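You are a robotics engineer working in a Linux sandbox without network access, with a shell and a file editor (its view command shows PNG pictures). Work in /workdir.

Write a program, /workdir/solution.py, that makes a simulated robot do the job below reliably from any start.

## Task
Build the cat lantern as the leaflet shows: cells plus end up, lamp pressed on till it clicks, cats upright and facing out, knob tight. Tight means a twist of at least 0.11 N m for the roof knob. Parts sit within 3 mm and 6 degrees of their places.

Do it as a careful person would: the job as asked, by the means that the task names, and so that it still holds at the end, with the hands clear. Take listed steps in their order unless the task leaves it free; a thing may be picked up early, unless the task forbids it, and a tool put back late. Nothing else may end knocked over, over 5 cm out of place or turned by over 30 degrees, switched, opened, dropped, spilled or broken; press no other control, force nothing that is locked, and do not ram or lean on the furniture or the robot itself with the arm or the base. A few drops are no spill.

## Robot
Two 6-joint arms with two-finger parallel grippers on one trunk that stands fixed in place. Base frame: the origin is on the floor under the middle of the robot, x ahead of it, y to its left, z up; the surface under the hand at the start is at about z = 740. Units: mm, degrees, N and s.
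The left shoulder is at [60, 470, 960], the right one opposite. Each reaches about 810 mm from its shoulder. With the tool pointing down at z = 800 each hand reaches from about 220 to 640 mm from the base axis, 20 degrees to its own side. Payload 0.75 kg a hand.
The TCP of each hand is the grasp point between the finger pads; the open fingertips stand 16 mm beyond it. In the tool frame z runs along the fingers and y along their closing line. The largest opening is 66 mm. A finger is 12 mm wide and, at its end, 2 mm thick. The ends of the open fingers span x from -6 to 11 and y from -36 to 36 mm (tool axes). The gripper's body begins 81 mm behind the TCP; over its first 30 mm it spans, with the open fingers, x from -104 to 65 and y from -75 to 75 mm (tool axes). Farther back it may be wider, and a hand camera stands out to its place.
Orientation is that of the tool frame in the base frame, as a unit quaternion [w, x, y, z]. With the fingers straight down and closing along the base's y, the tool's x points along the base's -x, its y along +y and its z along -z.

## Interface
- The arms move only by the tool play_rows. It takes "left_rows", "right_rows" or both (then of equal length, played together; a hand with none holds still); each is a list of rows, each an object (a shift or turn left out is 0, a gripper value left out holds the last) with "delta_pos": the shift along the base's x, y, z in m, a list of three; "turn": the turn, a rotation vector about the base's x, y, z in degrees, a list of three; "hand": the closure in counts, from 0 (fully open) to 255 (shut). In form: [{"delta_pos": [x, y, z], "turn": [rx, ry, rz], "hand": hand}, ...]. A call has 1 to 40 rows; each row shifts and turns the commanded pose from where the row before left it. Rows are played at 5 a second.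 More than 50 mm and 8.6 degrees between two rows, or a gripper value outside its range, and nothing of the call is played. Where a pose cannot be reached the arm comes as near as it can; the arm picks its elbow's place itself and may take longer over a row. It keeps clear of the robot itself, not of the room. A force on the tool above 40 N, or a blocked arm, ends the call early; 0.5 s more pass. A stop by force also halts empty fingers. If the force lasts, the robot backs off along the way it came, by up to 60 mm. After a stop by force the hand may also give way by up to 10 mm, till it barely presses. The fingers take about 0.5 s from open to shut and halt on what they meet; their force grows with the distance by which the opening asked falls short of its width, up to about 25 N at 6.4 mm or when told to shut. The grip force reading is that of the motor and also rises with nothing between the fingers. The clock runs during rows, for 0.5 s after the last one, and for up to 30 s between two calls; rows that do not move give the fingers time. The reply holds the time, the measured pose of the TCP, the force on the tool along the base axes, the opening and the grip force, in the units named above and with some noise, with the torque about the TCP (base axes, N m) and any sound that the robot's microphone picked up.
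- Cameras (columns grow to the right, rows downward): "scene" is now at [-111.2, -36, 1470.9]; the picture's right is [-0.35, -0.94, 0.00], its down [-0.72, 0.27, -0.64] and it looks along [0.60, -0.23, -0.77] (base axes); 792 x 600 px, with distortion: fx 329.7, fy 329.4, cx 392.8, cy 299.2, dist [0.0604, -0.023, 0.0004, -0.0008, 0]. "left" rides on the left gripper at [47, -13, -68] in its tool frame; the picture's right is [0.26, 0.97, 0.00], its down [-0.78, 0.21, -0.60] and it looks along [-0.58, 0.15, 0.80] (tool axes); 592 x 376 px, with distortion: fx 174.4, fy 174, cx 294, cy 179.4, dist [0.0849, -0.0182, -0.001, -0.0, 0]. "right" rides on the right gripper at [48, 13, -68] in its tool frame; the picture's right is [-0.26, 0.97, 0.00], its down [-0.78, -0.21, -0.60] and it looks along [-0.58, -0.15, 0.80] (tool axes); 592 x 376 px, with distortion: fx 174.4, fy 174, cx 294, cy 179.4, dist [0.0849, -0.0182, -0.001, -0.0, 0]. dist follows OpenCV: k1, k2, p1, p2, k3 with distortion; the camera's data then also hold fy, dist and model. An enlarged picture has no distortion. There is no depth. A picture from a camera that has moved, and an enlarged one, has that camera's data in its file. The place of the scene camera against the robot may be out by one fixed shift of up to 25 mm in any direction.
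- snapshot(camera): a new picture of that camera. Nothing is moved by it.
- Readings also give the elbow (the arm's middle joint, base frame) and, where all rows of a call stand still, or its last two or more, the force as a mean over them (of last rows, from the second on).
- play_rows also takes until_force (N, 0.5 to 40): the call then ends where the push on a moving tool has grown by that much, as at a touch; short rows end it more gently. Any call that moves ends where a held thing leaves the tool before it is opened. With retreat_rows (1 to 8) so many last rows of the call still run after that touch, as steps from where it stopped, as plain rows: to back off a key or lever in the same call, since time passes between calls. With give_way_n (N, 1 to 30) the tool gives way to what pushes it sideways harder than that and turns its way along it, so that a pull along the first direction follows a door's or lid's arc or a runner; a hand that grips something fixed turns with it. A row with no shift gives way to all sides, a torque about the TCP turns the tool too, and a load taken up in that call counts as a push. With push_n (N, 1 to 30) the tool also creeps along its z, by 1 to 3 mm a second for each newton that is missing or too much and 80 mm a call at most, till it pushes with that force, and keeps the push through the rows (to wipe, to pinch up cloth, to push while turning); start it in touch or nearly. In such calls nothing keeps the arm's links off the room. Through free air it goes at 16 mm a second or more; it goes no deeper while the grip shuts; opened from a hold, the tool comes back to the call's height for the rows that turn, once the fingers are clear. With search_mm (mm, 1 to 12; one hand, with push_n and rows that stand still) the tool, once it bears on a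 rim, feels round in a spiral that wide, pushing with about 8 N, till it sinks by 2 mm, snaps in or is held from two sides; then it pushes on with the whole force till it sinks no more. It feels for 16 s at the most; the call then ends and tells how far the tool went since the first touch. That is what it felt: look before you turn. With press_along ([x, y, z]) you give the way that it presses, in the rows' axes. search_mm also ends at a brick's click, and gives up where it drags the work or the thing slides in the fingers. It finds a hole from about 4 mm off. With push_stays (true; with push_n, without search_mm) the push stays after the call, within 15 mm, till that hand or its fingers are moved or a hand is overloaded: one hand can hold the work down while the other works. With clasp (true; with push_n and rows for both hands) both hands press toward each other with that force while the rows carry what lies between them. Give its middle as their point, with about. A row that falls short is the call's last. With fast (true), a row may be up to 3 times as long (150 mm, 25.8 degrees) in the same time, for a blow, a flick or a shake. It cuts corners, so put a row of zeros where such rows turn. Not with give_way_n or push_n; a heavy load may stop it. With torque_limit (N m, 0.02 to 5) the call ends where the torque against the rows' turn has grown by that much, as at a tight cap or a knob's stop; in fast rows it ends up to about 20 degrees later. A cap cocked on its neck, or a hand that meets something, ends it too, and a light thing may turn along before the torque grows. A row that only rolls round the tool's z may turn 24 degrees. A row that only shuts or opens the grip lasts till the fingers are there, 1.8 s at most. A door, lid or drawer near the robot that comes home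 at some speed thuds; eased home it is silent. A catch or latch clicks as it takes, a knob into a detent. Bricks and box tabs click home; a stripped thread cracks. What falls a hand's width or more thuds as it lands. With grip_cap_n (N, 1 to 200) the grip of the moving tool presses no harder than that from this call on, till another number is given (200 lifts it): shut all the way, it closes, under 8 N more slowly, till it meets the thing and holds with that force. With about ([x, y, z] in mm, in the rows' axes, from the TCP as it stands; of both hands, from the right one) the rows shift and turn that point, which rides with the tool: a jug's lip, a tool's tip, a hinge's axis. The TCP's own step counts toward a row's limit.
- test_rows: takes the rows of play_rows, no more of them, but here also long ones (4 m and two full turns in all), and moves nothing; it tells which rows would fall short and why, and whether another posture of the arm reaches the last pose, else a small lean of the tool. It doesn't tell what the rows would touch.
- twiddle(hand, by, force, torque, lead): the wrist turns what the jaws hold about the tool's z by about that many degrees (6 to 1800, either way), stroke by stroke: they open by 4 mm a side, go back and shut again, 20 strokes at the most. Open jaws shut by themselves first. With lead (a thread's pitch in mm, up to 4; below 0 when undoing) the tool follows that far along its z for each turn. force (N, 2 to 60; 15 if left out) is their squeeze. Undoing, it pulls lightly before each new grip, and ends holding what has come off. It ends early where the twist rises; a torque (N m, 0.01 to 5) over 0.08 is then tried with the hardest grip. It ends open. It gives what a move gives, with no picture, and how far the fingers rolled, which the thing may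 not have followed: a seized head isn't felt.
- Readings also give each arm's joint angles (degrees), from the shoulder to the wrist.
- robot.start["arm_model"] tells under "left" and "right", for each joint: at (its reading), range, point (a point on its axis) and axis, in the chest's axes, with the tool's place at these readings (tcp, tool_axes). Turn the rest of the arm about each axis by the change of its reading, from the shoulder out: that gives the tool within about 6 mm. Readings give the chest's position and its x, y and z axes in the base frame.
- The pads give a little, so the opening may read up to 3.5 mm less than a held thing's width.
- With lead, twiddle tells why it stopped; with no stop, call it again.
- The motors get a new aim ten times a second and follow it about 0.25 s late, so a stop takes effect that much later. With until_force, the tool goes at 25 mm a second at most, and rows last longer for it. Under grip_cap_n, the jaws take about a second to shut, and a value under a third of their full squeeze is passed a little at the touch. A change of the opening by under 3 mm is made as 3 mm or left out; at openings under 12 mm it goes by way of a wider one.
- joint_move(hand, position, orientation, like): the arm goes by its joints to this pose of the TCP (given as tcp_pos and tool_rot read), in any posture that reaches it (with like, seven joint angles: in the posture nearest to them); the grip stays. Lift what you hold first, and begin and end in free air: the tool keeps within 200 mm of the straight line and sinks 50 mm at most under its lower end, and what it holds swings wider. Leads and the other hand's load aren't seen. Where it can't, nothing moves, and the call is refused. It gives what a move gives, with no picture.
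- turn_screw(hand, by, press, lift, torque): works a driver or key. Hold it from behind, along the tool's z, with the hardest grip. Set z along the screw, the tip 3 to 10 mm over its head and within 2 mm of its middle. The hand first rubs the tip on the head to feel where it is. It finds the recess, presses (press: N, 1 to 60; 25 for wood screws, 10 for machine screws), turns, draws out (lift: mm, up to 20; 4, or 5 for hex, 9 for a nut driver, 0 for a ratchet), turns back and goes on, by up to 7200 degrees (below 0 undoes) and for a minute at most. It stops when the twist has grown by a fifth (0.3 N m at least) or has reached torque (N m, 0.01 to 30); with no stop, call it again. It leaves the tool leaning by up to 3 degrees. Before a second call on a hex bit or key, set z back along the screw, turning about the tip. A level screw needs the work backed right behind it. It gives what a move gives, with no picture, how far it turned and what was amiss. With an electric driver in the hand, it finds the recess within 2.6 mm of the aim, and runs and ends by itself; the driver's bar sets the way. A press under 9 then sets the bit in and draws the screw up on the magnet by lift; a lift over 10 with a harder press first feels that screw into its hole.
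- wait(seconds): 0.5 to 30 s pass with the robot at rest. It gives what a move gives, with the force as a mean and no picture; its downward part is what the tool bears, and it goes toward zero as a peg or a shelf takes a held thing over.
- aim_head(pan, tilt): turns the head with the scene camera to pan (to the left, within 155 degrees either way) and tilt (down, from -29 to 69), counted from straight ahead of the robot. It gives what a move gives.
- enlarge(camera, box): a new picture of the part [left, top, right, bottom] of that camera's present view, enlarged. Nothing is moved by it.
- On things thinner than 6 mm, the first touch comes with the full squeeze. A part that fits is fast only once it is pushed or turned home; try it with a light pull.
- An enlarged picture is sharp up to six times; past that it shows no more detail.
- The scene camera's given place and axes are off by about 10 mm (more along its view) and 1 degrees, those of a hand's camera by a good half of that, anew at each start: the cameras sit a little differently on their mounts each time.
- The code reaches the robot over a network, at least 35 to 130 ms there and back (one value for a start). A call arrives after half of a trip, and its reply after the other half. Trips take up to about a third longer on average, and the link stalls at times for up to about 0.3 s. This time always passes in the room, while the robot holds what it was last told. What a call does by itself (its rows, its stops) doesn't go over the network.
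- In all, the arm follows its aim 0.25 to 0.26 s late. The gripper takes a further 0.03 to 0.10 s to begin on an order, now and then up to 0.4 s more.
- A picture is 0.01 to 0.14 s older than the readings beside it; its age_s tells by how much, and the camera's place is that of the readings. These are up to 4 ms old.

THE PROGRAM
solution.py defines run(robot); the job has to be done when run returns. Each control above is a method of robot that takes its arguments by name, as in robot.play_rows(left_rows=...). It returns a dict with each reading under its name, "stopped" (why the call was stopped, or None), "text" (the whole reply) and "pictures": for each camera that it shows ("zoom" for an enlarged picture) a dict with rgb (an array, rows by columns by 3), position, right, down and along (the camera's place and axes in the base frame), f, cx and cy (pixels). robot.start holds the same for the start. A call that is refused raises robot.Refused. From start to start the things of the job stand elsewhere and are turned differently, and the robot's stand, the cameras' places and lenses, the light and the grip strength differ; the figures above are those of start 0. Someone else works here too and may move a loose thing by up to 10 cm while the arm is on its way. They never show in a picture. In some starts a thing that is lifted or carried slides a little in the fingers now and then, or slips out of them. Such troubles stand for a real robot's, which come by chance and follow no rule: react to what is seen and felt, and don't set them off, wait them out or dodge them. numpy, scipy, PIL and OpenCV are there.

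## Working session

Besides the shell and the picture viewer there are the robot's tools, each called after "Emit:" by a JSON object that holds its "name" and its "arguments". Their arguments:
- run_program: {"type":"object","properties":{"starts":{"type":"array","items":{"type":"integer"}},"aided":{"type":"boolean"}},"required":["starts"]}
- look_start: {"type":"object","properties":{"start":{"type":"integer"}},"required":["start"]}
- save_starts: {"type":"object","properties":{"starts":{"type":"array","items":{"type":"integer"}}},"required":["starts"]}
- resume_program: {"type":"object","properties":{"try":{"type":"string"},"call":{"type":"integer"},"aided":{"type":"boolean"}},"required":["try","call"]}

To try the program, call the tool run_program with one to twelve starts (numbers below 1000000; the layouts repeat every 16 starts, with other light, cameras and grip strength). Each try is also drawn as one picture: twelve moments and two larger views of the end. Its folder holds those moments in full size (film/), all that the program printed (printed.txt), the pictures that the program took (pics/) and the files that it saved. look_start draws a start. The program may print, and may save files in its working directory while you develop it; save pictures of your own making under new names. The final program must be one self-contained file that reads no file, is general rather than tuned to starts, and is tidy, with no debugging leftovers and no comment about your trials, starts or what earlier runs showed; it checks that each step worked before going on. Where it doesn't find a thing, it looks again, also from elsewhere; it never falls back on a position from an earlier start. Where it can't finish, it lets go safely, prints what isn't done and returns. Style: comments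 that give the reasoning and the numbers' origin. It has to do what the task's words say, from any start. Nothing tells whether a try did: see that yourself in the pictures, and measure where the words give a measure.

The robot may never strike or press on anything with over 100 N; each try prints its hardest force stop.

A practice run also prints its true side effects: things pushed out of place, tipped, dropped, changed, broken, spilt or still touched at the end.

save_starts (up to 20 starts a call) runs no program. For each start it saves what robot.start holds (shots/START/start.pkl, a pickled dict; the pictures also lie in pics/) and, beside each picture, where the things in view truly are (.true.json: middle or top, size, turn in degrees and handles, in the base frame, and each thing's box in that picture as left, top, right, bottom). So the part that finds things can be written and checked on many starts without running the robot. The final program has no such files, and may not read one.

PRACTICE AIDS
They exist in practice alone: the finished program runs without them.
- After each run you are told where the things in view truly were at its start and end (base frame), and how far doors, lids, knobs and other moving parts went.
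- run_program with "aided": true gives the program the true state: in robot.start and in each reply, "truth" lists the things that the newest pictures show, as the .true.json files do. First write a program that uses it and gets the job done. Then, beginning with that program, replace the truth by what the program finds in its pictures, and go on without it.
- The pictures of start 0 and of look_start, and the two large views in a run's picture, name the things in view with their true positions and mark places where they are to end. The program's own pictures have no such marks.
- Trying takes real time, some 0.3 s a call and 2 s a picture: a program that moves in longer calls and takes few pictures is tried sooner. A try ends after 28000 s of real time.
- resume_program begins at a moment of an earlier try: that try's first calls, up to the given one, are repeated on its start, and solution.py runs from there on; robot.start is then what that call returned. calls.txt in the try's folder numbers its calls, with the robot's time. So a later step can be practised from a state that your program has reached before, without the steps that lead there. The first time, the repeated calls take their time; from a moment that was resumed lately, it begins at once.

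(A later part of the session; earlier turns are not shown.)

```bash
cd /workdir && cat src/60_bench.py
```

```text
# ---------------------------------------------------------------- looking and moving at the bench

class Trouble(Exception):
    """A step did not work."""


UPRIGHT = pose(R=turn(Y * 180))                  # the tool pointing straight down


def pointing(azimuth, tilt, roll=0):
    """The tool's axes when it leans out by tilt toward azimuth, rolled about its own z."""
    return about(2, azimuth) @ about(1, 180 - tilt) @ about(2, roll)


def around(point, size):
    """The corners of a box that reaches so far from a point."""
    return point + (np.indices((2, 2, 2)).reshape(3, -1).T * 2 - 1) * np.array(size)


class Bench:
    """The robot, the board before it and the things that are known to be there."""

    def __init__(self, robot):
        self.robot = robot
        self.arms = [Arm(robot, 'right'), Arm(robot, 'left')]
        self.eye = Frame(np.eye(4))
        self.deck = Frame(np.eye(4), shape=DECK)
        self.board, self.base = Frame(at(), shape=BOARD), Frame(at(), shape=BASE)
        self.leaflet = Frame(at(*LEAFLET_REST), shape=WEDGE)
        self.parts, self.surveyed = kit_in_holders(), False

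    def other(self, arm):
        return self.arms[arm is self.arms[0]]

    def solids(self):
        return [self.board, self.base, self.deck, *self.parts, *self.arms[0].body, *self.arms[1].body]

    def room(self, without=(), besides=()):
        things = [p for p in self.parts if p.parent is None and p not in without]
        return Room([self.board, self.base, self.deck, self.leaflet, *things, *besides])

    def look(self, arm, points=None, most=6):
        """A picture from an arm's camera, or the scene camera, enlarged on these points."""
        name, camera = (arm.side, arm.camera) if arm else ('scene', self.eye)
        lens = self.robot.start['pictures'][name]
        size = np.array(lens['rgb'].shape[1::-1])
        middle, half = size / 2, size / 2
        if points is not None:
            seen = carry(inv(camera.place()), points)
            flat = np.clip(seen[:, :2] / np.maximum(seen[:, 2:], 1), -2, 2)
            pixels = flat * (1 + lens['dist'][0] * (flat ** 2).sum(1, keepdims=True)) * lens['f']
            pixels = np.clip(pixels + [lens['cx'], lens['cy']], 0, size)
            half = half * np.clip(((np.ptp(pixels, axis=0) + 12) / size).max(), 1 / most, 1)
            middle = np.clip((pixels.min(0) + pixels.max(0)) / 2, half, size - half)
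        reply = self.robot.enlarge(camera=name, box=np.round(np.r_[middle - half, middle + half]).astype(int).tolist())
        return View(reply['pictures']['zoom'], camera)

    def rest_joints(self, arm):
        """Beside the board's end and high over it, where the arm hides nothing from the scene camera."""
        return joints_for(pose((235, 20 * arm.sign, 110), pointing(0, 10)))

    def rest(self, arm):
        if np.abs(arm.q - self.rest_joints(arm)).max() > 3:
            self.travel(arm, self.rest_joints(arm))

    def passable(self, arm, path, room, crowd, berth):
        """Whether the arm and what it holds keep clear along these joint readings, by this share of the margins."""
        poses = np.array([arm.tool_at(q) for q in path])
        tips, roots, palm = hand_points(arm.side, arm.width)
        load = [carry(p.T, p.points) for p in self.parts if p.parent is arm.tool]
        forearms = np.array([T @ arm.wrist(q) for T, q in zip(poses, path)])
        bodies = [(poses, np.concatenate([tips[::3], roots, *load]), 4), (poses, palm, 6), (forearms, FOREARM_POINTS, 10)]
        # Fast rows cut corners, so the farther from its ends, the wider a berth the path needs.
        gone = norm(poses[:, None, :3, 3] - poses[[0, -1], :3, 3], axis=2).min(1)
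        for frames, points, least in bodies:
            for far, margin in ((-1, least), (15, 8), (30, 12), (45, 18)):
                if not room.clear(frames[1:][gone[1:] > far], points, int(margin * berth)).all():
                    return False
            placed = points[::3] @ frames[:, :3, :3].transpose(0, 2, 1) + frames[:, None, :3, 3]
            gaps = crowd.query(placed, distance_upper_bound=41)[0].min(1)
            if (gaps < np.clip(gone * 0.6, 10, 40) * berth)[1:].any():
                return False
        return True

    def travel(self, arm, goal):
        """Takes an arm to these joint readings: straight if it can, else over the things or round them."""
        room, other = self.room(), self.other(arm)
        crowd = cKDTree(np.concatenate(
            [carry(other.tool.T, np.concatenate(hand_points(other.side, other.width))),
             carry(other.forearm.T, FOREARM_POINTS),
             *(carry(p.place(), p.points) for p in self.parts if p.parent is other.tool)]))

        def moved(q, rise, back):
            T = arm.tool_at(q)
            for inward in range(0, 200, 15):
                near = arm.joints(shifted(T, Z * rise - T[:3, 2] * back - inward * heading(q[0])))
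                if near[2] > LOWEST[2]:
                    break
            return np.clip(near, LOWEST, HIGHEST)

        detours = [[]]
        for rise, back in ((50, 0), (0, 70), (100, 0), (50, 120), (160, 0)):
            first, last = moved(arm.q, rise, back), moved(goal, rise, back)
            detours += [[first], [last], [first, last]]
        detours += [[first, self.rest_joints(arm), last] for first, last in detours[3::3]]
        # Among tall things the hand may have to go and come along its fingers.
        outs, ins = ([], [moved(arm.q, 0, 35)]), ([goal], [moved(goal, 0, 35), goal])
        routes = [out + detour + last for detour in detours for out in outs for last in ins]
        arm.goal = goal
        # Where there is no wide way, a narrow one is taken slowly.
        for berth, stops in ((berth, stops) for berth in (1, 0.5) for stops in routes):
            # About 10 mm lie between the checked poses, by how far a degree of each joint takes the hand.
            path = np.concatenate([np.linspace(a, b, int(np.abs((b - a) * [9, 9, 7, 4, 4, 2]).max() / 10) + 2)[1:]
                                   for a, b in zip([arm.q] + stops, stops)])
            if self.passable(arm, np.r_[[arm.q], path], room, crowd, berth):
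                #dbg dbg('travel',arm.side,len(stops),goal,'NARROW'*(berth<1))
                if arm.swing(stops, berth ** 1.5)['stopped']:
                    raise Trouble(f'the {arm.side} arm met something on its way')
                return
        raise Trouble(f'no clear way for the {arm.side} arm')

    def find_board(self):
        """Clears the view, and finds the board with the scene camera."""
        for arm in self.arms:
            arm.swing([self.rest_joints(arm)])
        self.robot.aim_head(pan=0, tilt=50)
        for _ in range(3):
            picture = self.robot.enlarge(camera='scene', box=[132, 90, 660, 490])['pictures']['zoom']
            # The search spans 220 mm round the middle of both arms' reach, over a table 740 mm high.
            self.eye.T = at(-430, 60, TABLE_Z - 740) @ camera_pose(picture)
            things = [self.board, self.base, *self.parts]
            if register(View(picture, self.eye), self.eye, things, [], 220) > 0.45:
                break
        else:
            raise Trouble('the board with the kit is not in view')
        self.find_leaflet(View(picture, self.eye))
        self.deck.T = self.eye.T @ inv(camera_pose(picture))
        self.deck.T = at(*self.deck.T[:2, 3], TABLE_Z - 740, bearing(self.deck.T[:, 0]))
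        for arm in self.arms:
            arm.stand = self.deck.T @ arm.shoulder
            arm.update()

    def find_leaflet(self, view):
        """Puts the leaflet in place of the wedge that has stood for it."""
        tries = [Frame(at(*LEAFLET_REST) @ at(y=y), spread((20, 25, 0.3), (0.1, 0.5, 6)), shape=LEAFLET) for y in (-60, 0, 60)]
        fits = [fit([view], [leaflet], [leaflet], self.parts)[0] for leaflet in tries]
        #dbg dbg('leaflet',fits,tries[np.argmax(fits)].T[:3,3])
        if max(fits) > 0.75:
            self.leaflet = tries[np.argmax(fits)]

    def calibrate(self, arm):
        """Looks at the board with the wrist in several postures."""
        things = [self.board, self.base, *self.parts]
        aim = np.array([10, 190, 20] if arm.sign > 0 else [0, -40, 10])
        outward = bearing(aim - arm.stand[:3, 3])
        for aside, tilt, roll in ((0, 25, 0), (0, 45, 75), (50, 40, -20), (-45, 35, 10), (0, 15, -80), (0, 55, -10)):
            R = pointing(outward + aside * arm.sign, tilt, roll)
            poses = np.array([pose(aim - R[:, 2] * far, R) for far in range(150, 330, 15)])
            good = (room_in_joints(arm.joints(poses)) > 0) & self.room().takes_hand(poses, arm.side, WIDEST, (60, 60, 60))
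            if not good.any():
                continue
            self.travel(arm, arm.joints(poses[good][0]))
            view = self.look(arm, around(aim, (110, 110, 20)), most=1.6)
            if arm.sightings:
                arm.tool.cov = arm.tool_doubt()
                agree, _, (arm.tool.cov,) = fit([view], things, [arm.tool], self.solids())
            else:
                agree = register(view, arm.tool, things, arm.body, 100)
            #dbg dbg('cal',arm.side,agree,change_of(arm.tool_at(arm.q),arm.tool.T)); keep(view,things,self.solids(),'cal')
            if agree > 0.45:
                arm.calibrate()
            arm.update()
        if len(arm.sightings) < 4:
            raise Trouble(f'the {arm.side} camera does not make out the board')
        self.deck.T = arm.base() @ inv(arm.shoulder)

    def vantage(self, arm, point, eyes):
        """Joint readings that put an arm's camera at one of these places, with the point in plain view."""
        outward = bearing(point - arm.stand[:3, 3])
        turns = np.array([pointing(outward + aside, tilt, roll) for aside in (0, -40, 40, -90, 90)
                          for tilt in range(0, 80, 15) for roll in range(-150, 151, 30)])
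        poses = np.tile(np.eye(4), (len(eyes), len(turns), 1, 1))
        poses[..., :3, :3] = turns
        poses[..., :3, 3] = np.array(eyes)[:, None] - turns @ arm.camera.T[:3, 3]
        poses = poses.reshape(-1, 4, 4)
        # The fingers fill the picture's lower part, so the point should show well above its middle.
        lenses = poses @ arm.camera.T
        seen = unit(((point - lenses[:, :3, 3])[:, None] @ lenses[:, :3, :3])[:, 0])
        aslant = np.arccos(seen @ unit(np.array([0, -0.42, 1]))) / RAD
        q = arm.joints(poses)
        cost = aslant + 0.1 * np.abs(q - arm.q).max(1) + 10 * (np.arange(len(poses)) // len(turns))
        good = np.flatnonzero((aslant < 20) & (room_in_joints(q) > 0))
        good = good[self.room().takes_hand(poses[good], arm.side, arm.width, (25, 25, 25))]
        return q[good[np.argmin(cost[good])]] if len(good) else None

    def covers(self):
        return [self.deck, *self.arms[0].body, *self.arms[1].body]

    def known(self):
        return [self.board, self.base, *self.parts] + [self.leaflet] * (self.leaflet.shape is LEAFLET)

    def locate_tool(self, arm, view):
        """Finds an arm's pose from the known things in a view of its camera, and learns from it.

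        Returns False if the things should show in the view, but do not.
        """
        arm.tool.cov = arm.tool_doubt() + SCATTER
        things = [self.board, self.base, *(p for p in self.parts if p.parent is None)]
        agree, count, (cov,) = fit([view], things, [arm.tool], self.solids())
        #dbg dbg('  tool',arm.side,agree,count,change_of(arm.tool_at(arm.q),arm.tool.T))
        if agree < 0.45 or count < 150:
            arm.update()
            return count < 150
        seen, arm.tool.cov = arm.camera.place(), cov
        arm.calibrate()
        arm.anchor(seen)
        return True

    def follow_board(self):
        """The board slides under a sideways push of some newtons; then all else moves against it."""
        view = self.look(None, around(0 * Z, (BOARD_X, BOARD_Y, 0)))
        room = Frame(np.eye(4))
        view.camera = Frame(self.eye.T, parent=room)
        for shift, far in ((1.5, False), (12, False), (5, True)):
            room.T, room.cov = np.eye(4), spread((shift, shift, 0.02), (0.002, 0.002, shift / 6))
            if far:
                room.T = board_offset(view, [self.board, self.base], self.covers(), 120, range(-30, 31, 3))[0]
            agree = fit([view], [self.board, self.base], [room], self.solids())[0]
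            if agree > 0.5:
                break
        moved = norm(change_of(np.eye(4), room.T) * [1, 1, 0, 0, 0, BOARD_Y * RAD])
        #dbg if moved>.3 or agree<.6: dbg('  board',agree,change_of(np.eye(4), room.T))
        if agree > 0.5 and moved > 0.7:
            for arm in self.arms:
                arm.shift(room.T)
            beside = [p for p in self.parts if p.parent is None and (np.abs(p.middle()[:2]) > [BOARD_X, BOARD_Y]).any()]
            for thing in [self.eye, self.deck, self.leaflet, *beside]:
                thing.T = room.T @ thing.T

    def overview(self):
        """Enlarged pictures of the whole table from the scene camera, whose pose they refine."""
        for arm in self.arms:
            self.rest(arm)
        if self.surveyed:
            self.follow_board()
        self.surveyed = True
        views = [self.look(None, around((x, y, 0), (120, 165, 0))).freeze(self.covers())
                 for x in (-125, 85) for y in (-330, 0, 330)]
        for _ in range(2):
            self.eye.cov = transfer(self.eye.T) @ spread(1.5, 0.5) @ transfer(self.eye.T).T
            fit(views, [self.board, self.base, *self.parts], [self.eye], [], wide=False)
        return views

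    def near_view(self, arm, point, eyes, size):
        """A view round a point from the first of these places that an arm's camera reaches, in a list; else none."""
        q = self.vantage(arm, point, eyes)
        if q is None:
            return []
        self.rest(self.other(arm))
        self.travel(arm, q)
        view = self.look(arm, around(point, size), most=3)
        self.locate_tool(arm, view)
        return [note_light(view.freeze(self.covers()), self.board, self.known())]

    def views_from_above(self, points):
        """Views of these points of the table, each taken by the nearer arm."""
        views = []
        for arm in self.arms:
            for point in (np.array([x, y, 10]) for x, y in points if (y > 50) == (arm.sign > 0)):
                home = unit((arm.stand[:3, 3] - point) * [1, 1, 0])
                views += self.near_view(arm, point, [point + Z * 220 + home * k for k in (0, 50, 100, 160)], (125, 125, 20))
        return views

    def second_look(self, part):
        """A slanting view of a part from near by, from a side where little hides it."""
        room, points, middle = Room(self.known()), carry(part.T, part.points[::7]), part.middle()

        def hidden(eye):
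            lines = points + np.linspace(0.02, 1, 60)[:, None, None] * (eye - points)
            return round((room.height(lines) > lines[..., 2]).any(0).mean(), 1)

        eyes = sorted((middle + (110 + part.shape.radius) * unit(heading(azimuth) + Z * slope)
                       for slope in (1, 2) for azimuth in range(0, 360, 30)), key=hidden)
        arms = sorted(self.arms, key=lambda arm: norm(arm.stand[:3, 3] - middle))
        size = 30 + part.shape.radius
        return self.near_view(arms[0], middle, eyes, size) or self.near_view(arms[1], middle, eyes, size)

    def search(self, wanted, hints=()):
        """Finds parts of the wanted kinds.  hints are parts in poses where one may well be; it looks there first."""
        wanted, found, doubtful, checked = list(wanted), [], [], []
        points = [(x, y) for x, ys in ((-150, (-300, -70, 140, 350)), (90, (-300, -70, 140, 300, 420))) for y in ys]
        for hint in hints:
            hint.cov = doubt_at(hint, 1.5, (2, 2, 6))
        if hints:
            points.sort(key=lambda point: norm(point - hints[0].middle()[:2]))
        elsewhere = [(x, y) for x in (-190, -30, 140) for y in (-400, -185, 35, 245, 450)]
        tiles = [note_light(view, self.board, self.known()) for view in self.overview()]
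        views = list(tiles)

        def is_new(part, others):
            return part.kind in wanted and not any(overlap(part, other) for other in others)

        def take(searched, least, hints):
            """Accepts the guesses that rate over least, and keeps weaker ones for a second look."""
            room = Room([thing for thing in self.known() if thing not in found])
            for seen, part in identify(wanted, searched, views, self.known(), room, hints) if wanted else []:
                if seen > least and is_new(part, self.parts):
                    #dbg dbg('found',part.kind.name,seen,part.middle(),angle_between(part.T[:3,2],Z))
                    wanted.remove(part.kind)
                    self.parts.append(part)
                    found.append(part)
                elif seen > 0.25:
                    doubtful.append((seen, part))

        # Stray edges of like colour can bear out nearly half of an outline, so a sure find needs more than that.
        for batch in (points[:2], points[2:], elsewhere) if hints else (points, elsewhere):
            above = self.views_from_above(batch) if wanted else []
            views += above
            for k, searched in enumerate([tiles] + [[view] for view in above]):
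                take(searched, 0.56, () if k else hints)
            most = len(checked) + 2 + 2 * len(wanted)
            for seen, part in sorted(doubtful, key=lambda guess: -guess[0]):
                if len(checked) < most and is_new(part, self.parts + [c for c in checked if c.kind is part.kind]):
                    #dbg dbg('doubtful',part.kind.name,seen,part.middle(),angle_between(part.T[:3,2],Z))
                    checked.append(part)
                    near = self.second_look(part)
                    #dbg for v in near: keep(v,[part],self.known(),'second')
                    views += near
                    take(near, 0.5, [part])
        take(views, 0.42, hints)
        if wanted:
            raise Trouble(f'a {wanted[0].name} is nowhere to be seen')
        return found

    def measure(self, arm, part, guesses, bearers=(), focus=None):
        """Measures a part against an arm's tool; returns whether it is made out.

        guesses are poses with their covariances, the likeliest first; a later one has to fit clearly
        better.  The hand's camera gives the finest measure across its view, and the scene camera the depth.
        """
        part.T = guesses[0][0]
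        wide = self.look(arm, around(part.middle(), 110), most=1.6)
        if not self.locate_tool(arm, wide):
            self.follow_board()
            self.locate_tool(arm, wide)
        points = np.concatenate([carry(part.place() @ inv(part.T) @ T, part.points[::5]) for T, _ in guesses])
        views = [self.look(None, points), self.look(arm, np.r_[points, around(part.middle(), 20)], most=5)]
        if focus is not None:
            views.append(self.look(arm, focus, most=5))
        # The scene camera's pose was found on the board, and holds less well high over it.
        eye = views[0].camera = Frame(self.eye.T, spread(0.3 + max(part.middle()[2], 0) / 300, 0.001))
        solids, weights = self.solids(), [0.5, 1, 1][:len(views)]

        def agreement():
            agree = [Outline(view, [part], solids).agreement() for view in views]
            #dbg part.note=[(round(float(a.mean()),2),len(a)) for a in agree if len(a)]
            return np.dot(weights, [a.sum() for a in agree]) / (np.dot(weights, [len(a) for a in agree]) + 15)

        tried = []
        for part.T, part.cov in guesses:
            fit(views, [part], [part], solids)
            tried.append((agreement() - 0.05 * bool(tried), part.T, part.cov))
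            if max(t[0] for t in tried) > (0.6 if tried[1:] else 0.82):
                break
        _, part.T, part.cov = max(tried, key=lambda t: t[0])
        if part.kind is POSTS:
            find_slide(part, views, solids)
            if focus is None:
                find_spin(part, views, solids)
        for bearer in bearers:
            fit(views, [bearer], [bearer], solids)
        arm.tool.cov = SCATTER
        things = [self.board, self.base, part, *bearers]
        fit(views + [wide], things, [arm.tool, eye, part, *bearers], solids, wide=False)
        arm.anchor(arm.camera.place())
        seen = agreement() > 0.42
        #dbg dbg('  measure',part.kind.name,part.note,np.array([t[0] for t in tried]),change_of(guesses[0][0],part.T))
        #dbg for v in views: keep(v,things,solids,part.kind.name)
        if not seen:
            part.T = guesses[0][0]
        return seen
```

```bash
cd /workdir && cat src/52_parts.py src/55_finding.py
```

```text
# ---------------------------------------------------------------- the kinds of parts

ALL_ROUND = [*range(-165, 181, 15), -7, 7]
FROM_ABOVE = [*range(-30, 31, 15), -7, 7]
KNOB_RIM = Z * 17
UP = np.zeros(3)         # the tilt of a part that stands upright
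LAST_RESORT = 10         # the cost of a grip that serves only to get a part off the ground


def pinches(point, width, tilts, yaws=(0,), cost=0):
    """Grips at a point of a part: the tool's pose in the part's frame, the width and a cost.

    The fingers close along the part's y, turned by a yaw; at tilt 0 they come from above.
    """
    turns = np.array([about(2, yaw) @ about(1, 180 - tilt) for yaw in yaws for tilt in tilts])
    return [(G, width, cost) for G in pose(point - turns @ PINCH, turns)]


def by_the_edges(side, lean):
    """The grip on a panel that lies flat.  The fingers' ends reach to 0.7 mm from its lower face."""
    beyond = 5 * np.cos(lean * RAD) + 5.1 * abs(np.sin(lean * RAD))
    return pinches(PANEL.middle + X * side * (0.8 - beyond), 46.4, [90 * side + lean], cost=LAST_RESORT + abs(lean) / 10)


class Kind:
    """A shape, how often it repeats in a turn about its z, and the ways to lie and to be held.

    From the height entry over its seat it may first touch the lantern; below caught it is surely
    guided, by parts of the kind bearer or else by the base.  Let go, it stays proud mm over its
    seat; it may be let go at any of the heights in drops over that.
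    """

    def __init__(self, name, shape, folds, rests, grips, entry, caught, bearer=None, proud=0, drops=(0,)):
        self.name, self.shape, self.folds = name, shape, folds
        self.entry, self.caught, self.bearer, self.proud, self.drops = entry, caught, bearer, proud, drops
        self.points = sprinkled(shape, 3)
        self.turns = pose(R=about(2, np.arange(folds) * 360 / folds))
        self.rests = [about(2, yaw) @ turn(tilt) for tilt, yaws in rests for yaw in yaws]
        self.stands = rests[0][0] is UP
        self.grips, self.widths, self.costs = (np.array(column) for column in zip(*grips))


class Part(Frame):
    """A part; home is its pose in its holder, if it comes in one.

    It is astray once it has left the place where it was laid out, till it has a seat.  A panel that
    has fallen is unread till its cat has been seen, since its outline tells neither face nor end.
    """

    def __init__(self, kind, T, at_home=False):
        super().__init__(T, shape=kind.shape)
        self.kind, self.points, self.home = kind, kind.points, T if at_home else None
        self.seat, self.width, self.astray, self.unread = None, None, False, False

    def middle(self):
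        return carry(self.place(), self.shape.middle)


CELLS = Kind('cell', CELL, 24, [(UP, [0]), (Y * 90, range(0, 360, 15))],
             [g for z in (41, 25, 10) for g in pinches(Z * z, 14, ALL_ROUND)]
             + pinches(Z * 45, 14, range(-15, 16, 5), cost=1), 18, 14.2)
LAMPS = Kind('lamp', LAMP, 24, [(UP, [0]), (Y * 148, range(0, 360, 30))],
             [g for tilt in FROM_ABOVE for g in pinches(Z * (15 + abs(tilt) / 16), 20, [tilt])]
             + pinches(Z * 6.3, 46, ALL_ROUND, cost=2), 7, 3.4, proud=1.3)
DIFFUSERS = Kind('diffuser', DIFFUSER, 24, [(UP, [0]), (Y * 180, [0]), (Y * 90, range(0, 360, 20))],
                 pinches(Z * 9, 27, ALL_ROUND), 11.3, 6.5, LAMPS)
POSTS = Kind('post', POST, 3, [(Y * 90, range(0, 360, 12)), (UP, [0])],
             [g for z in (74, 50, 26) for g in pinches(Z * z, 17, ALL_ROUND, range(0, 120, 15))], 12, 7.9)
PANELS = Kind('panel', PANEL, 1, [(Y * 90, range(0, 180, 12))],
              [g for y, z in ((0, 61), (-12, 62), (12, 62), (-14, 44), (14, 44), (-14, 26), (14, 26))
               for g in pinches(Y * y + Z * z, 3, ALL_ROUND + [-52, -37, -22, 22, 37, 52], (90, -90), abs(y) / 30)]
              + [g for side in (1, -1) for lean in FROM_ABOVE for g in by_the_edges(side, lean)],
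              79.1, 69, POSTS, drops=(0, 8, 16))
FRAMES = Kind('top frame', FRAME, 6, [(UP, range(0, 60, 5))],
              pinches(X * CORNER * np.cos(30 * RAD) + Z * 5.5, 10, FROM_ABOVE, (90, -90)), 7, 2.5, POSTS)
ROOFS = Kind('roof', ROOF, 6, [(UP, range(0, 60, 5))], pinches(Z * 41.5, 27.7, FROM_ABOVE, [30]), 6.5, 2.8, FRAMES)
KNOBS = Kind('knob', KNOB, 24, [(UP, [0]), (Y * 180, [0]), (Y * 90, range(0, 360, 20)), (Y * 68, range(0, 360, 20))],
             pinches(KNOB_RIM, 26.6, ALL_ROUND), 9.3, 9, ROOFS, proud=7.5)

# The leaflet's steps: the parts' poses in the finished lantern.  A panel's cat is on its -x face.
STEPS = [(CELLS, [at(yaw=120 * k) @ at(CUP, 0, 8.5) for k in range(3)]),
         (LAMPS, [at(z=59.6)]),
         (DIFFUSERS, [at(z=67.9)]),
         (POSTS, [at(yaw=30 + 60 * k) @ at(CORNER, 0, 8.6) for k in range(6)]),
         (PANELS, [at(yaw=60 * k) @ at(CORNER * np.cos(30 * RAD), 0, 20.4, 180) for k in range(6)]),
         (FRAMES, [at(z=92.5)]),
         (ROOFS, [at(z=93.7)]),
         (KNOBS, [at(z=141.3)])]


def kit_in_holders():
    """The parts that come in holders of their own.  The panels lean back in their racks' play."""
    return [Part(FRAMES, at(*FRAME_REST), True), *(Part(POSTS, at(*p, 1, -90), True) for p in POST_HOLDERS),
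            *(Part(PANELS, pose((*p, 0.3), turn(Y * 2.3)), True) for p in PANEL_RACKS)]
# ---------------------------------------------------------------- finding loose parts
# Edges that no known thing explains mark the spots.  There each way that a part can lie is
# tried against the edges, and the best guesses are fitted and checked for their colours.

SEARCHED = (-250, 185, -480, 540)     # the table's near part, from its edge to the leaflet: x, x, y, y
# How far light and shade move a colour: its brightness, red against green and green against
# blue, as logarithms.  The cells' glossy blue mirrors the wood, and the diffuser glows.
SHADING = {BLUE: (0.5, 0.3, 0.33), WHITE: (0.3, 0.08, 0.12), AMBER: (0.35, 0.2, 0.25), GOLD: (0.4, 0.12, 0.2),
           BROWN: (0.25, 0.1, 0.14), YELLOW: (0.3, 0.1, 0.2), CREAM: (0.3, 0.08, 0.13), BLACK: (0.5, 0.15, 0.2),
           ORANGE: (0.3, 0.15, 0.2), IVORY: (0.22, 0.08, 0.12)}


def doubt_at(part, shift, angle):
    """A part's covariance from deviations along and about the board's axes, at the part's middle."""
    J = transfer(inv(pose(part.middle())) @ part.place())
    return J @ spread(shift, angle) @ J.T


def sightings(views, part, most=3):
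    """The views that show a part largest."""
    sizes = [v.f / carry(inv(v.camera.place()), part.middle())[2] * v.inside(v.project(part.middle()), -10) for v in views]
    return [views[k] for k in np.argsort(sizes)[::-1][:most] if sizes[k] > 0]


def hues(rgb):
    level = np.log(np.asarray(rgb, float) + 12)
    return np.stack([level.mean(-1), level[..., 0] - level[..., 1], level[..., 1] - level[..., 2]], -1)


def shown(view, spots, thing, others):
    """The colour that a thing has at each of these pixels; -1 where it does not show."""
    triangles, owners = view.surfaces([thing] + [t for t in others if t is not thing] + view.covers)
    owners = np.r_[owners, [[-1, 0]]][view.cast(triangles, spots)[1]]
    mine = (owners[:, 0] == 0) & view.inside(spots)
    return np.where(mine[:, None], thing.shape.colours[owners[:, 1] * mine], -1)


def note_light(view, board, others):
    """Notes the colour of a view's light, which the board's wood shows."""
    spots = np.stack(np.meshgrid(np.arange(8, view.size[0], 16), np.arange(8, view.size[1], 16)), -1).reshape(-1, 2)
    spots = spots[(shown(view, spots, board, others) == WOOD).all(1)]
    if len(spots) >= 20:
        view.light = hues(np.percentile(view.read(view.smooth, spots), 60, axis=0)) - hues(WOOD)
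    return view


def colour_match(views, part, others):
    """How well the pictures have the part's colours where it should show: 0 to 1."""
    misses = {}
    for view in views:
        corners = view.project(carry(part.place(), part.points[::5]))
        spots = np.stack(np.meshgrid(*np.linspace(corners.min(0), corners.max(0), 22).T), -1).reshape(-1, 2)
        colours = shown(view, spots, part, others)
        # An upright panel is lit mostly by the wood, and takes on its hue.
        if part.kind is PANELS and abs(part.T[2, 0]) < 0.5:
            colours[colours[:, 0] >= 0] = CREAM
        for colour, leeway in SHADING.items():
            mine = spots[(colours == colour).all(1)]
            if len(mine) > 5:
                miss = (np.median(hues(view.read(view.smooth, mine)), 0) - view.light - hues(colour)) / leeway
                misses.setdefault(colour, []).append(miss @ miss)
    return np.exp(-np.mean([np.median(m) for m in misses.values()]) / 12) if misses else 0


def cat_likeness(view, panel, others):
    """How well the blue of a view correlates with the cat's body and head on a panel's -x face."""
    y, z = np.mgrid[-16:17:2, 10:61:2].reshape(2, -1)
    cat = (np.hypot((y - 2) / 8.5, (z - 24.3) / 13.8) < 1) | (np.hypot(y - 2.7, z - 44.5) < 6.5)
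    spots = view.project(carry(panel.place(), np.c_[0 * y - 1.5, y, z]))
    free = shown(view, spots, panel, others)[:, 0] >= 0
    if free.mean() < 0.5 or angle_between(panel.middle() - view.camera.place()[:3, 3], panel.place()[:3, 0]) > 70:
        return 0
    cat, blue = cat[free], view.read(view.smooth, spots[free])[:, 2]
    return unit(cat - cat.mean()) @ unit(blue.mean() - blue)


def stray_spots(view, known):
    """Pixels round which a view has many edges that the known things do not explain."""
    view.edge_distances()
    explained = cv2.dilate(view.covered(view.covers), np.ones((9, 9), np.uint8))
    for spot in np.round(Outline(view, known, [], most=20000).pixels).astype(int):
        cv2.circle(explained, tuple(spot.tolist()), 4, 1, -1)
    v, u = np.nonzero(view.found & (explained == 0))
    slope = norm(np.hypot(view.gx[v, u], view.gy[v, u]), axis=1)
    ground = view.on_level(np.c_[u, v], 10)
    mm = carry(inv(view.camera.place()), ground)[:, 2] / view.f
    x0, x1, y0, y1 = SEARCHED
    length = np.histogram2d(ground[:, 0], ground[:, 1], [np.arange(x0, x1, 3), np.arange(y0, y1, 3)],
                            weights=np.clip(mm, 0, 1.5) * slope / (slope + 8 * view.faint))[0]
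    length = cv2.GaussianBlur(length.astype(np.float32), (0, 0), 2.7) * 46
    spots = []
    while length.max() > 4 and len(spots) < 60:
        i, j = np.unravel_index(length.argmax(), length.shape)
        spots.append(view.project([x0 + 3 * i + 1.5, y0 + 3 * j + 1.5, 10]))
        cv2.circle(length, (int(j), int(i)), 6, 0, -1)
    return spots


def coloured(view, spot, kind):
    """Whether one of a kind's colours shows within 15 mm of a pixel."""
    grid = np.stack(np.meshgrid(*[np.arange(-15, 16, 2)] * 2, 0), -1).reshape(-1, 3)
    seen = hues(view.read(view.smooth, view.project(view.on_level(spot, 10) + grid))) - view.light
    return any((norm((seen - hues(colour)) / leeway, axis=1) < 1.7).mean() > 0.03
               for colour, leeway in SHADING.items() if (kind.shape.colours == colour).all(1).any())


def guesses(kind, view, spot):
    """The ways that a part of this kind can lie under a pixel: level, or leaning on something."""
    near = 6 + 0.8 * kind.shape.radius
    for R in kind.rests:
        turned = (kind.points - kind.shape.middle) @ R.T
        for level, lean in ((0, 0), (TABLE_Z, 0), (0, 16), (TABLE_Z, 16), (TABLE_Z, 34)):
            middle = view.on_level(spot, level - turned[:, 2].min())
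            beyond = np.abs(middle[:2]) - [BOARD_X, BOARD_Y]
            sides = np.flatnonzero((np.abs(beyond) < near) & (beyond.max() < near) & bool(level))
            if not lean:
                tilts = [np.eye(3)] if (beyond.max() > -5 if level else beyond.max() < near) else []
            elif kind.stands:
                tilts = [turn(np.cross(Z, np.eye(3)[k] * np.sign(middle[k])) * lean) for k in sides if R[2, 2] > 0.9]
            else:
                # Posts and panels fall among the holders, where any end or side may be propped up.
                propped = abs(R[2, 0]) > 0.9 and (len(sides) if level else beyond.max() < 0)
                tilts = [turn(heading(bearing(R[:, 2]) + a) * lean) for a in range(0, 360, 90) if propped]
            for tilt in tilts:
                middle = view.on_level(spot, level - (turned @ tilt[2]).min())
                part = Part(kind, pose(middle, tilt @ R) @ pose(-kind.shape.middle))
                rocking = 6 if lean else 0.7 if abs(R[2, 2]) > 0.99 else 3
                part.cov = doubt_at(part, (2, 2, 2 if lean else 0.3), (rocking, rocking, 6))
                yield part


def slid_to_edges(part, view):
    """Slides a guess over the table to where its outline fits best; returns how much that stands out."""
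    outline = Outline(view, [part], [], most=45, whole=True)
    if len(outline.pixels) < 12:
        return 0
    middle = part.middle()
    scale = view.f / carry(inv(view.camera.place()), middle)[2]
    step = max(1, round(1.1 * scale))
    reach = int(min(0.7 * part.shape.radius + 4, 26) * scale / step)
    offsets = np.arange(-reach, reach + 1) * step
    way = np.round(np.arctan2(outline.normal[:, 1], outline.normal[:, 0]) * 8 / np.pi).astype(int) % 8
    u, v = (np.clip(outline.pixels[:, k, None].astype(int) + offsets, 0, view.size[k] - 1) for k in (0, 1))
    near = view.edge_distances()[way[:, None, None], v[:, :, None], u[:, None]] / 4 / max(1.3, 1.1 * scale)
    score = (1 / (1 + near * near)).mean(0)
    i, j = np.unravel_index(score.argmax(), score.shape)
    part.T = shifted(part.T, view.on_level(view.project(middle) + offsets[[j, i]], middle[2]) - middle)
    return score.max() - score.mean()


def rests(part, room, slack):
    """Whether a part could lie there, give or take slack mm: inside nothing, and borne under its middle."""
    points = carry(part.place(), part.points)
    if (points[:, 2] < room.height(points) - slack).mean() > 0.1:
        return False
    borne = points[points[:, 2] < room.height(points, 2) + slack, :2] - part.middle()[:2]
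    return len(borne) > 0 and max(borne.min(0).max(), -borne.max(0).min()) < 3 + slack


def overlap(part, other):
    gaps = cKDTree(carry(other.place(), other.points)).query(carry(part.place(), part.points))[0]
    return (gaps < 3).mean() > 0.1


def ends_agreement(post, views, others):
    """The share of the edges at a post's ends that the views bear out.  Its shaft looks alike all round and all along."""
    agree = []
    for outline in (Outline(view, [post], others, most=3000) for view in views):
        z = carry(inv(post.place()) @ outline.view.camera.place(), outline.points)[:, 2]
        agree += list(outline.agreement()[(z < 11.5) | (z > 82.5)])
    return sum(agree) / (len(agree) + 15)


def find_slide(post, views, others):
    """Shifts a post along its axis to where its ends fit clearly better, if there is such a place."""
    first, tried = post.T, []
    for shift in range(-24, 13):
        post.T = first @ at(z=shift)
        tried.append((ends_agreement(post, views, others) - 0.08 * bool(shift), post.T))
    post.T = max(tried, key=lambda t: t[0])[1]


def find_spin(post, views, others):
    """Turns a post about its axis to where its ends fit best."""
    first, cov, tried, J = post.T, post.cov, [], transfer(pose(-POST.middle))
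    for yaw in range(-60, 60, 12):
        post.T, post.cov = first @ at(yaw=yaw), J @ spread(0.4, (0.4, 0.4, 5)) @ J.T
        fit(views, [post], [post], others, wide=False)
        tried.append((ends_agreement(post, views, others), post.T))
    best = max(tried, key=lambda t: t[0])[1]
    post.T, post.cov = best if abs(change_of(first, best)[5]) > 6 else first, cov


def rating(part, views, known):
    """Fits a guess to some views, and tells how well they bear it out: 0 to 1."""
    agree, count, _ = fit(views, [part], [part], known)
    if part.kind is POSTS and agree > 0.25:
        find_spin(part, views, known)
        agree, count, _ = fit(views, [part], [part], known, wide=False)
    #dbg part.note=(agree,count,colour_match(views, part, known))
    # Few edge points may agree by chance, so they count for less.
    return agree * count / (count + 40) * colour_match(views, part, known)


def identify(wanted, searched, views, known, room, hints):
    """Guesses at parts of the wanted kinds, in the searched views and at the hints.

    Returns them with their ratings by all the views, the best first.
    """
    spots = [(view, spot) for view in searched for spot in stray_spots(view, known)]
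    rated = []
    for hint in hints:
        part = Part(hint.kind, hint.T)
        part.cov = hint.cov
        rated.append((rating(part, sightings(views, part), known), part))
    for kind in dict.fromkeys(wanted):
        slid = [(slid_to_edges(part, view), part, view) for view, spot in spots if coloured(view, spot, kind)
                for part in guesses(kind, view, spot)]
        tried = []
        for _, part, view in sorted(slid, key=lambda guess: -guess[0])[:300]:
            first = np.r_[part.middle(), 15 * part.T[:3, 2]]
            if any(norm(first - other) < 3 for other in tried) or not rests(part, room, 6):
                continue
            if colour_match([view], part, known) < 0.4:
                continue
            tried.append(first)
            seen = rating(part, [view] + sightings([v for v in views if v is not view], part, 2), known)
            # Most parts stand upright.
            rated.append((seen * rests(part, room, 2.5) * (1 if part.T[2, 2] > 0.7 else 0.95), part))
            if len(tried) >= 8 + 4 * wanted.count(kind):
                break
    return sorted(rated, key=lambda guess: -guess[0])
```

```bash
cd /workdir && cat src/65_planning.py src/50_room.py
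```

```text
# ---------------------------------------------------------------- choosing grips
# The kit lies mostly on the left and the lantern on the right, and with the tool upright
# neither arm reaches both.  So every grip is rated for each arm where a part lies and where it
# belongs.  If no one grip serves for both, the part is set down on the way and taken anew, or
# passed from hand to hand.

GAP = 12             # the open fingers are this much wider than the part
BACK = 40            # the fingers come and go by this much along their length
PASSING = 6          # what passing a part costs, against about 1 for leaning the tool by 30 degrees
RELAY = 3.5          # what setting it down and taking it anew costs
LEAD = 1.25          # the pitch of the knob's thread, as on any M8 stud


def opened(width):
    """Openings under 12 mm are reached by way of wider ones, so they are not asked for."""
    return np.clip(width + GAP, 15, WIDEST)


def strain(arm, q):
    """What a posture costs: joints near their ends, a twisted wrist, and having failed in it before.

    As the elbow straightens from about 58 degrees, the soft joints hold the tool ever less well.
    """
    slack = room_in_joints(q)
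    cost = (np.maximum(10 - slack, 0) ** 2 / 40 + np.maximum(58 - q[..., 2], 0) ** 2 / 70
            + (np.abs(q[..., 3]) + np.abs(q[..., 5])) / 300
            + sum(4 * (np.abs(q - failed).max(-1) < 15) for failed in arm.shunned))
    return np.where(slack > 0, cost, np.inf)


def effort(arm, room, poses, widths, moves):
    """What it costs to work at each of these tool poses; infinite where the arm cannot.

    moves lists the way there and back as (rise, mm back along the tool, whether the hand is open).
    """
    shape, poses = poses.shape[:-2], poses.reshape(-1, 4, 4)
    widths = np.broadcast_to(widths, shape).ravel()
    legs = [shifted(poses @ at(z=-back), Z * rise) for rise, back, _ in moves]
    q = np.array([arm.joints(leg) for leg in legs])
    cost = strain(arm, q).max(0) + (angle_between(poses[:, :3, 2], -Z) / 30) ** 2
    # Near a straight wrist a short move would whirl the forearm round.
    cost[np.ptp(q, axis=0).max(1) > 40] = np.inf
    good = np.isfinite(cost)
    for margins, fine in (((1, 2, 5), np.inf), ((2, 4, 8), 8), ((3, 6, 12), 1.5), ((5, 9, 16), 0.7)):
        for leg, joints, (_, _, is_open) in zip(legs, q, moves):
            for width in np.unique(widths):
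                mine = good & (widths == width)
                good[mine] = room.takes_hand(leg[mine], arm.side, opened(width) if is_open else width, margins)
            good[good] = room.clear(leg[good] @ arm.wrist(joints[good]), FOREARM_POINTS, 16)
        cost[~good] += fine
    return cost.reshape(shape)


def headroom(kind, T, room):
    """How far a part must rise from a pose to be 8 mm clear of everything."""
    points = carry(T, kind.points)
    return max(20, (room.height(points, 8) - points[:, 2]).max() + 8)


def pick_efforts(arm, room, part):
    """The cost of taking a part, for each of its grips and each turn that maps it on itself."""
    kind = part.kind
    rise = headroom(kind, part.T, room)
    moves = [(0, 0, True), (0, BACK / 2, True), (0, BACK, True), (rise / 2, 0, False), (rise, 0, False)]
    return effort(arm, room, part.T @ kind.turns @ kind.grips[:, None], kind.widths[:, None], moves) + kind.costs[:, None]


def letting_down(rise, drop):
    return [(rise, 0, False), ((rise + drop) / 2, 0, False), (drop, 0, True), (drop, BACK / 2, True), (drop, BACK, True)]


def place_efforts(arm, room, kind, seat, grips, widths):
    """The cost of seating a part, for each of these grips, each turn and each height of letting go."""
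    rise = max(headroom(kind, seat, room), kind.entry + 8)
    poses = seat @ kind.turns @ grips[:, None]
    return np.stack([effort(arm, room, poses, np.reshape(widths, (-1, 1)), letting_down(rise, kind.proud + drop))
                     + drop / 10 for drop in kind.drops], -1)


def parking(bench, kind):
    """Two free spots on the board where a part can stand, as near to both shoulders as may be."""
    x, y = np.array([BOARD_X, BOARD_Y]) - 6 - kind.shape.high[:2].max()
    spots = np.array([at(a, b) for a in np.arange(-x, x, 15) for b in np.arange(-y, y, 15)])
    spots = spots[bench.room().clear(spots, kind.points * [1, 1, 0] + Z * 11, 20)]
    found = []
    for spot in sorted(spots, key=lambda T: max(norm((T - arm.stand)[:2, 3]) for arm in bench.arms)):
        if len(found) < 2 and all(norm(spot - other) > 60 for other in found):
            found.append(spot)
    return found


def best_of(costs):
    """The least cost in a table, and where it stands."""
    return (costs.min(), np.unravel_index(costs.argmin(), costs.shape)) if costs.size else (np.inf, None)


def hands_apart(other, T, side, width):
    """The least distance from a hand to the points of another.  The palm's points lie far apart, so it needs more."""
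    tips, roots, palm = hand_points(side, width)
    gaps = other.query(carry(T, np.concatenate([tips, roots, palm])), distance_upper_bound=22)[0]
    return (np.minimum(gaps, 22) - np.repeat([0, 4, 12], [len(tips), len(roots), len(palm)])).min()


class Ways:
    """What it costs to bring a part to one seat from any grip, with up to two passes."""

    def __init__(self, bench, kind, seat, room, spots=()):
        self.bench, self.kind, self.seat, self.known = bench, kind, seat, {}
        direct = {arm: place_efforts(arm, room, kind, seat, kind.grips, kind.widths).min((1, 2)) + kind.costs
                  for arm in bench.arms}
        self.spots, self.room = spots, room if spots else None
        self.onward = [RELAY + min((pick_efforts(arm, room, Part(kind, spot)).min(1) + direct[arm]).min() for arm in direct)
                       for spot in spots]
        for arm in direct:
            relayed = self.relay(arm, kind.grips, kind.widths).min((0, 2), initial=np.inf)
            direct[arm] = np.minimum(direct[arm], relayed + kind.costs)
        # A first guess at the passes: two hands need about a right angle between them.
        axes = (kind.turns @ kind.grips[:, None])[..., :3, 2]
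        apart = np.einsum('ik,jtk->ijt', axes[:, 0], axes).min(2)
        passing = np.where((apart < 0.6) & (kind.costs < LAST_RESORT), PASSING + 1.5 * (1 + apart) ** 2, np.inf)
        self.hoped = [direct]
        for _ in range(2):
            self.hoped.append({arm: np.minimum(direct[arm], (passing + self.hoped[-1][bench.other(arm)]).min(1))
                               for arm in direct})

    def relay(self, arm, grips, widths):
        """The cost of going on by way of each spot, for each of these grips and each turn."""
        costs = [effort(arm, self.room, spot @ self.kind.turns @ grips[:, None], np.reshape(widths, (-1, 1)),
                        letting_down(25, 0)) + onward for spot, onward in zip(self.spots, self.onward)]
        return np.reshape(costs, (-1, len(grips), self.kind.folds))

    def cost(self, arm, g, passes=2):
        """The cost from holding a part by its grip number g."""
        if (arm, g, passes) not in self.known:
            cost = self.hoped[0][arm][g]
            if self.hoped[passes][arm][g] < cost:
                cost = min(cost, self.meeting(arm, self.kind.grips[g], self.kind.widths[g], passes - 1)[0])
            self.known[arm, g, passes] = cost
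        return self.known[arm, g, passes]

    def meeting(self, giver, grip, width, more=1):
        """The best pass, with so many more to follow at most: cost, giver's tool pose, taker's grip and width."""
        bench, kind, taker = self.bench, self.kind, self.bench.other(giver)
        turns = kind.turns[::1 + kind.folds // 24]
        grips = (turns @ kind.grips[:, None]).reshape(-1, 4, 4)
        hoped = np.repeat(np.where(kind.costs < LAST_RESORT, self.hoped[more][taker], np.inf), len(turns))
        near = np.flatnonzero(np.isfinite(hoped) & (grips[:, :3, 2] @ grip[:3, 2] < 0.6))
        grips, hoped, numbers = grips[near], hoped[near], near // len(turns)
        # The hands meet midway between the shoulders, each from its own side, at any spin about that line.
        across = unit(grips[:, :3, 2] - grip[:3, 2]) * giver.sign
        side = unit(np.cross(across, grips[:, :3, 2] + grip[:3, 2] + 0.01 * grip[:3, 0]))
        middle = (grips[:, :3] @ [*PINCH, 1] + carry(grip, PINCH)) / 2
        spins = pose([-70, bench.deck.T[1, 3], 200], about(1, np.arange(0, 360, 20)))
        places = spins @ inv(pose(middle, np.stack([side, across, np.cross(side, across)], -1)))[:, None]
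        tools = {giver: places @ grip, taker: places @ grips[:, None]}
        postures = sum(strain(arm, arm.joints(T)) + strain(arm, arm.joints(T @ at(z=-BACK))) / 2
                       + np.maximum(T[..., 2, 2], 0) * 4 for arm, T in tools.items())
        costs = PASSING + postures.min(1, initial=np.inf) / 2
        hand = [cKDTree(carry(grip, np.concatenate(hand_points(giver.side, w)))) for w in (width, opened(width))]
        room, best = bench.room(), (np.inf,)
        for k in np.argsort(costs + hoped):
            if costs[k] + hoped[k] >= best[0]:
                break
            # First the taker's open hand comes, then the giver's opens and goes.
            gap, held, spin = 9, kind.widths[numbers[k]], postures[k].argmin()
            for given, G, w in ((0, grips[k], held), (0, grips[k], opened(held)), (1, grips[k], held),
                                (0, grips[k] @ at(z=-15), opened(held)), (1, shifted(grips[k], 15 * grip[:3, 2]), held)):
                gap = min(gap, hands_apart(hand[given], G, taker.side, w)) if gap > 2 else gap
            cost = costs[k] + (9 - gap) ** 2 / 8
            if gap > 2 and cost + hoped[k] < best[0] and all(
                    room.takes_hand(T[k, spin, None], arm.side, WIDEST, (20, 20, 20))[0] for arm, T in tools.items()):
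                cost += self.cost(taker, numbers[k], more)
                if cost < best[0]:
                    best = (cost, tools[giver][k, spin], grips[k], held)
        return best


def in_order(bench, kind, seats):
    """The ways to some seats, in an order that leaves the hand room at all of them.

    It is found backward: the last seat is the one that is easiest with all the others filled.
    """
    seats, ordered = list(seats), []
    spare = [p for p in bench.parts if p.kind is kind and p.seat is None]
    while seats:
        ways = [Ways(bench, kind, seat, bench.room(spare * (not ordered), [
            Part(kind, other) for other in seats if other is not seat])) for seat in seats]
        last = np.argmin([min(costs.min() for costs in w.hoped[0].values()) for w in ways])
        ordered.insert(0, ways[last])
        del seats[last]
    return ordered


def choose(bench, ordered):
    """The part to take for the first of these seats, the arm, the grip and its width."""
    ways, kind = ordered[0], ordered[0].kind
    parts = [p for p in bench.parts if p.kind is kind and p.seat is None]
    parts = [p for p in parts if p.astray] or parts
    # A part that is hemmed in now may be free later, so the later seats count on room all round.
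    room = bench.room(parts)
    later = np.array([[min(*((costs[arm].min(1) + w.hoped[2][arm]).min() for arm in costs), 50) for w in ordered]
                      for costs in ({arm: pick_efforts(arm, room, p) for arm in bench.arms} for p in parts)])[:, 1:]
    options = []
    for k, part in enumerate(parts):
        rest, room = np.delete(later, k, 0), bench.room([part])
        rest = rest[linear_sum_assignment(rest)].sum()
        for arm in bench.arms:
            options += [(rest + costs.min(), part, arm, g, costs.argmin())
                        for g, costs in enumerate(pick_efforts(arm, room, part))]
    best = (np.inf,)
    for cost, part, arm, g, t in sorted(options, key=lambda o: o[0] + ways.hoped[2][o[2]][o[3]]):
        if cost + ways.hoped[2][arm][g] >= best[0] or len(ways.known) > 60 and np.isfinite(best[0]):
            break
        if cost + ways.cost(arm, g) < best[0]:
            best = (cost + ways.cost(arm, g), part, arm, kind.turns[t] @ kind.grips[g], kind.widths[g])
    if len(best) == 1:
        raise Trouble(f'no hand can bring a {kind.name} to its place')
    return best[1:]


def screwed(T, axis, angles):
    """A pose, carried along the knob's thread by these angles.  Below 0 they screw the knob on."""
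    return pose(axis + Z * angles[:, None] * LEAD / 360, about(2, angles)) @ pose(-axis) @ T


def stroke(arm, axis, T, way):
    """Joint readings that take the tool from a pose round the knob's axis, as far as the arm works well.

    A leaning tool swings the wrist out and in.  Near a straight elbow, friction would turn that
    into a rise that lifts the loose roof; so the elbow then has to stay more bent.
    """
    q = arm.joints(screwed(T, axis, np.arange(0, 321, 8) * way))
    bent = q[1:, 2] > 42 + min(angle_between(T[:3, 2], -Z), 13)
    good = bent & (room_in_joints(q[1:]) > 5) & (np.abs(np.diff(q, axis=0)).max(1) < 20)
    return q[1:1 + np.argmin(np.r_[good, False])]


def best_stroke(bench, knob, way, short):
    """The arm and the grip that turn the knob farthest or, for a short turn, that stir shoulder and elbow least."""
    def merit(arm, grip):
        T = knob.T @ grip
        path = np.r_[[arm.joints(T)], stroke(arm, knob.T[:3, 3], T, way)]
        if len(path) < 5:
            return -np.inf
        gain = -2 * np.ptp(path[:3, 1:3], axis=0).max() if short else len(path)
        return gain - angle_between(T[:3, 2], -Z) / 4 - (strain(arm, path[0]) + strain(arm, arm.joints(T @ at(z=-BACK)))) / 4

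    grips = pinches(KNOB_RIM, 0, (0, -8, 8, -16, 16, -25, 25, -35, 35), range(0, 360, 5))
    best = max(((arm, grip) for arm in bench.arms for grip, _, _ in grips), key=lambda option: merit(*option))
    if np.isinf(merit(*best)):
        raise Trouble('no hand can turn the knob')
    return best
# ---------------------------------------------------------------- keeping clear

def sprinkled(shape, gap):
    """Points all over a shape, about gap mm apart."""
    points = []
    for a, b, c in shape.triangles:
        steps = np.linspace(0, 1, int(2 * max(norm(b - a), norm(c - a), norm(c - b)) / gap) + 2)
        u, v = (w[np.add.outer(steps, steps) < 1.001, None] for w in np.meshgrid(steps, steps))
        points.append(a + u * (b - a) + v * (c - a))
    points = np.concatenate([shape.triangles.reshape(-1, 3), *points])
    return points[np.unique(np.floor(points / gap), axis=0, return_index=True)[1]]


TIP_POINTS = sprinkled(FINGERS[0], 3)
TIP_POINTS = TIP_POINTS[TIP_POINTS[:, 2] > -16]
ROOT_POINTS = sprinkled(FINGERS[0], 8)
ROOT_POINTS = ROOT_POINTS[ROOT_POINTS[:, 2] < -14]
PALM_POINTS = {side: sprinkled(shape, 12) for side, shape in PALMS.items()}
FOREARM_POINTS = sprinkled(LOWER_ARM, 22)


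def hand_points(side, width):
    """Points on the fingers' ends, on their roots and on the rest of the hand."""
    pairs = [np.r_[p + Y * width / 2, p * [1, -1, 1] - Y * width / 2] for p in (TIP_POINTS, ROOT_POINTS)]
    return [*pairs, PALM_POINTS[side]]


class Room:
    """The height of what stands on the table, in tenths of a mm on a millimetre grid in the board's frame."""

    CORNER, SIZE = np.array([-480, -760]), (900, 1520)

    def __init__(self, things):
        heights = np.full(self.SIZE[::-1], 10 * TABLE_Z, np.int16)
        triangles = np.concatenate([carry(t.place(), t.shape.triangles) for t in things])
        triangles = triangles[np.cross(triangles[:, 1] - triangles[:, 0], triangles[:, 2] - triangles[:, 0])[:, 2] > 1e-6]
        spots = np.round((triangles[..., :2] - self.CORNER) * 16).astype(np.int32)
        tops = triangles[..., 2].max(1)
        for k in np.argsort(tops):
            cv2.fillConvexPoly(heights, spots[k], round(10 * tops[k]), cv2.LINE_8, 4)
        self.grown = {0: heights}

    def height(self, points, margin=0):
        """The greatest height within margin mm of each point."""
        if margin not in self.grown:
            less = max(m for m in self.grown if m < margin)
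            disc = cv2.getStructuringElement(cv2.MORPH_ELLIPSE, (2 * (margin - less) + 1,) * 2)
            self.grown[margin] = cv2.dilate(self.grown[less], disc)
        u, v = (np.clip((points[..., k] - self.CORNER[k] + 0.5).astype(np.int32), 0, self.SIZE[k] - 1) for k in (0, 1))
        return self.grown[margin][v, u] / np.float32(10)

    def clear(self, poses, points, margin):
        """For each pose, whether these points of its frame stay margin mm beside everything, or half that over it."""
        poses = poses.astype(np.float32)
        placed = np.float32(points) @ poses[:, :3, :3].transpose(0, 2, 1) + poses[:, None, :3, 3]
        return (placed[..., 2] > self.height(placed, margin) + margin / 2).all(1)

    def takes_hand(self, poses, side, width, margins):
        """For each tool pose, whether the fingers' ends, their roots and the palm keep their margins."""
        good = np.ones(len(poses), bool)
        for points, margin in zip(hand_points(side, width), margins):
            good[good] = self.clear(poses[good], points, margin)
        return good
```

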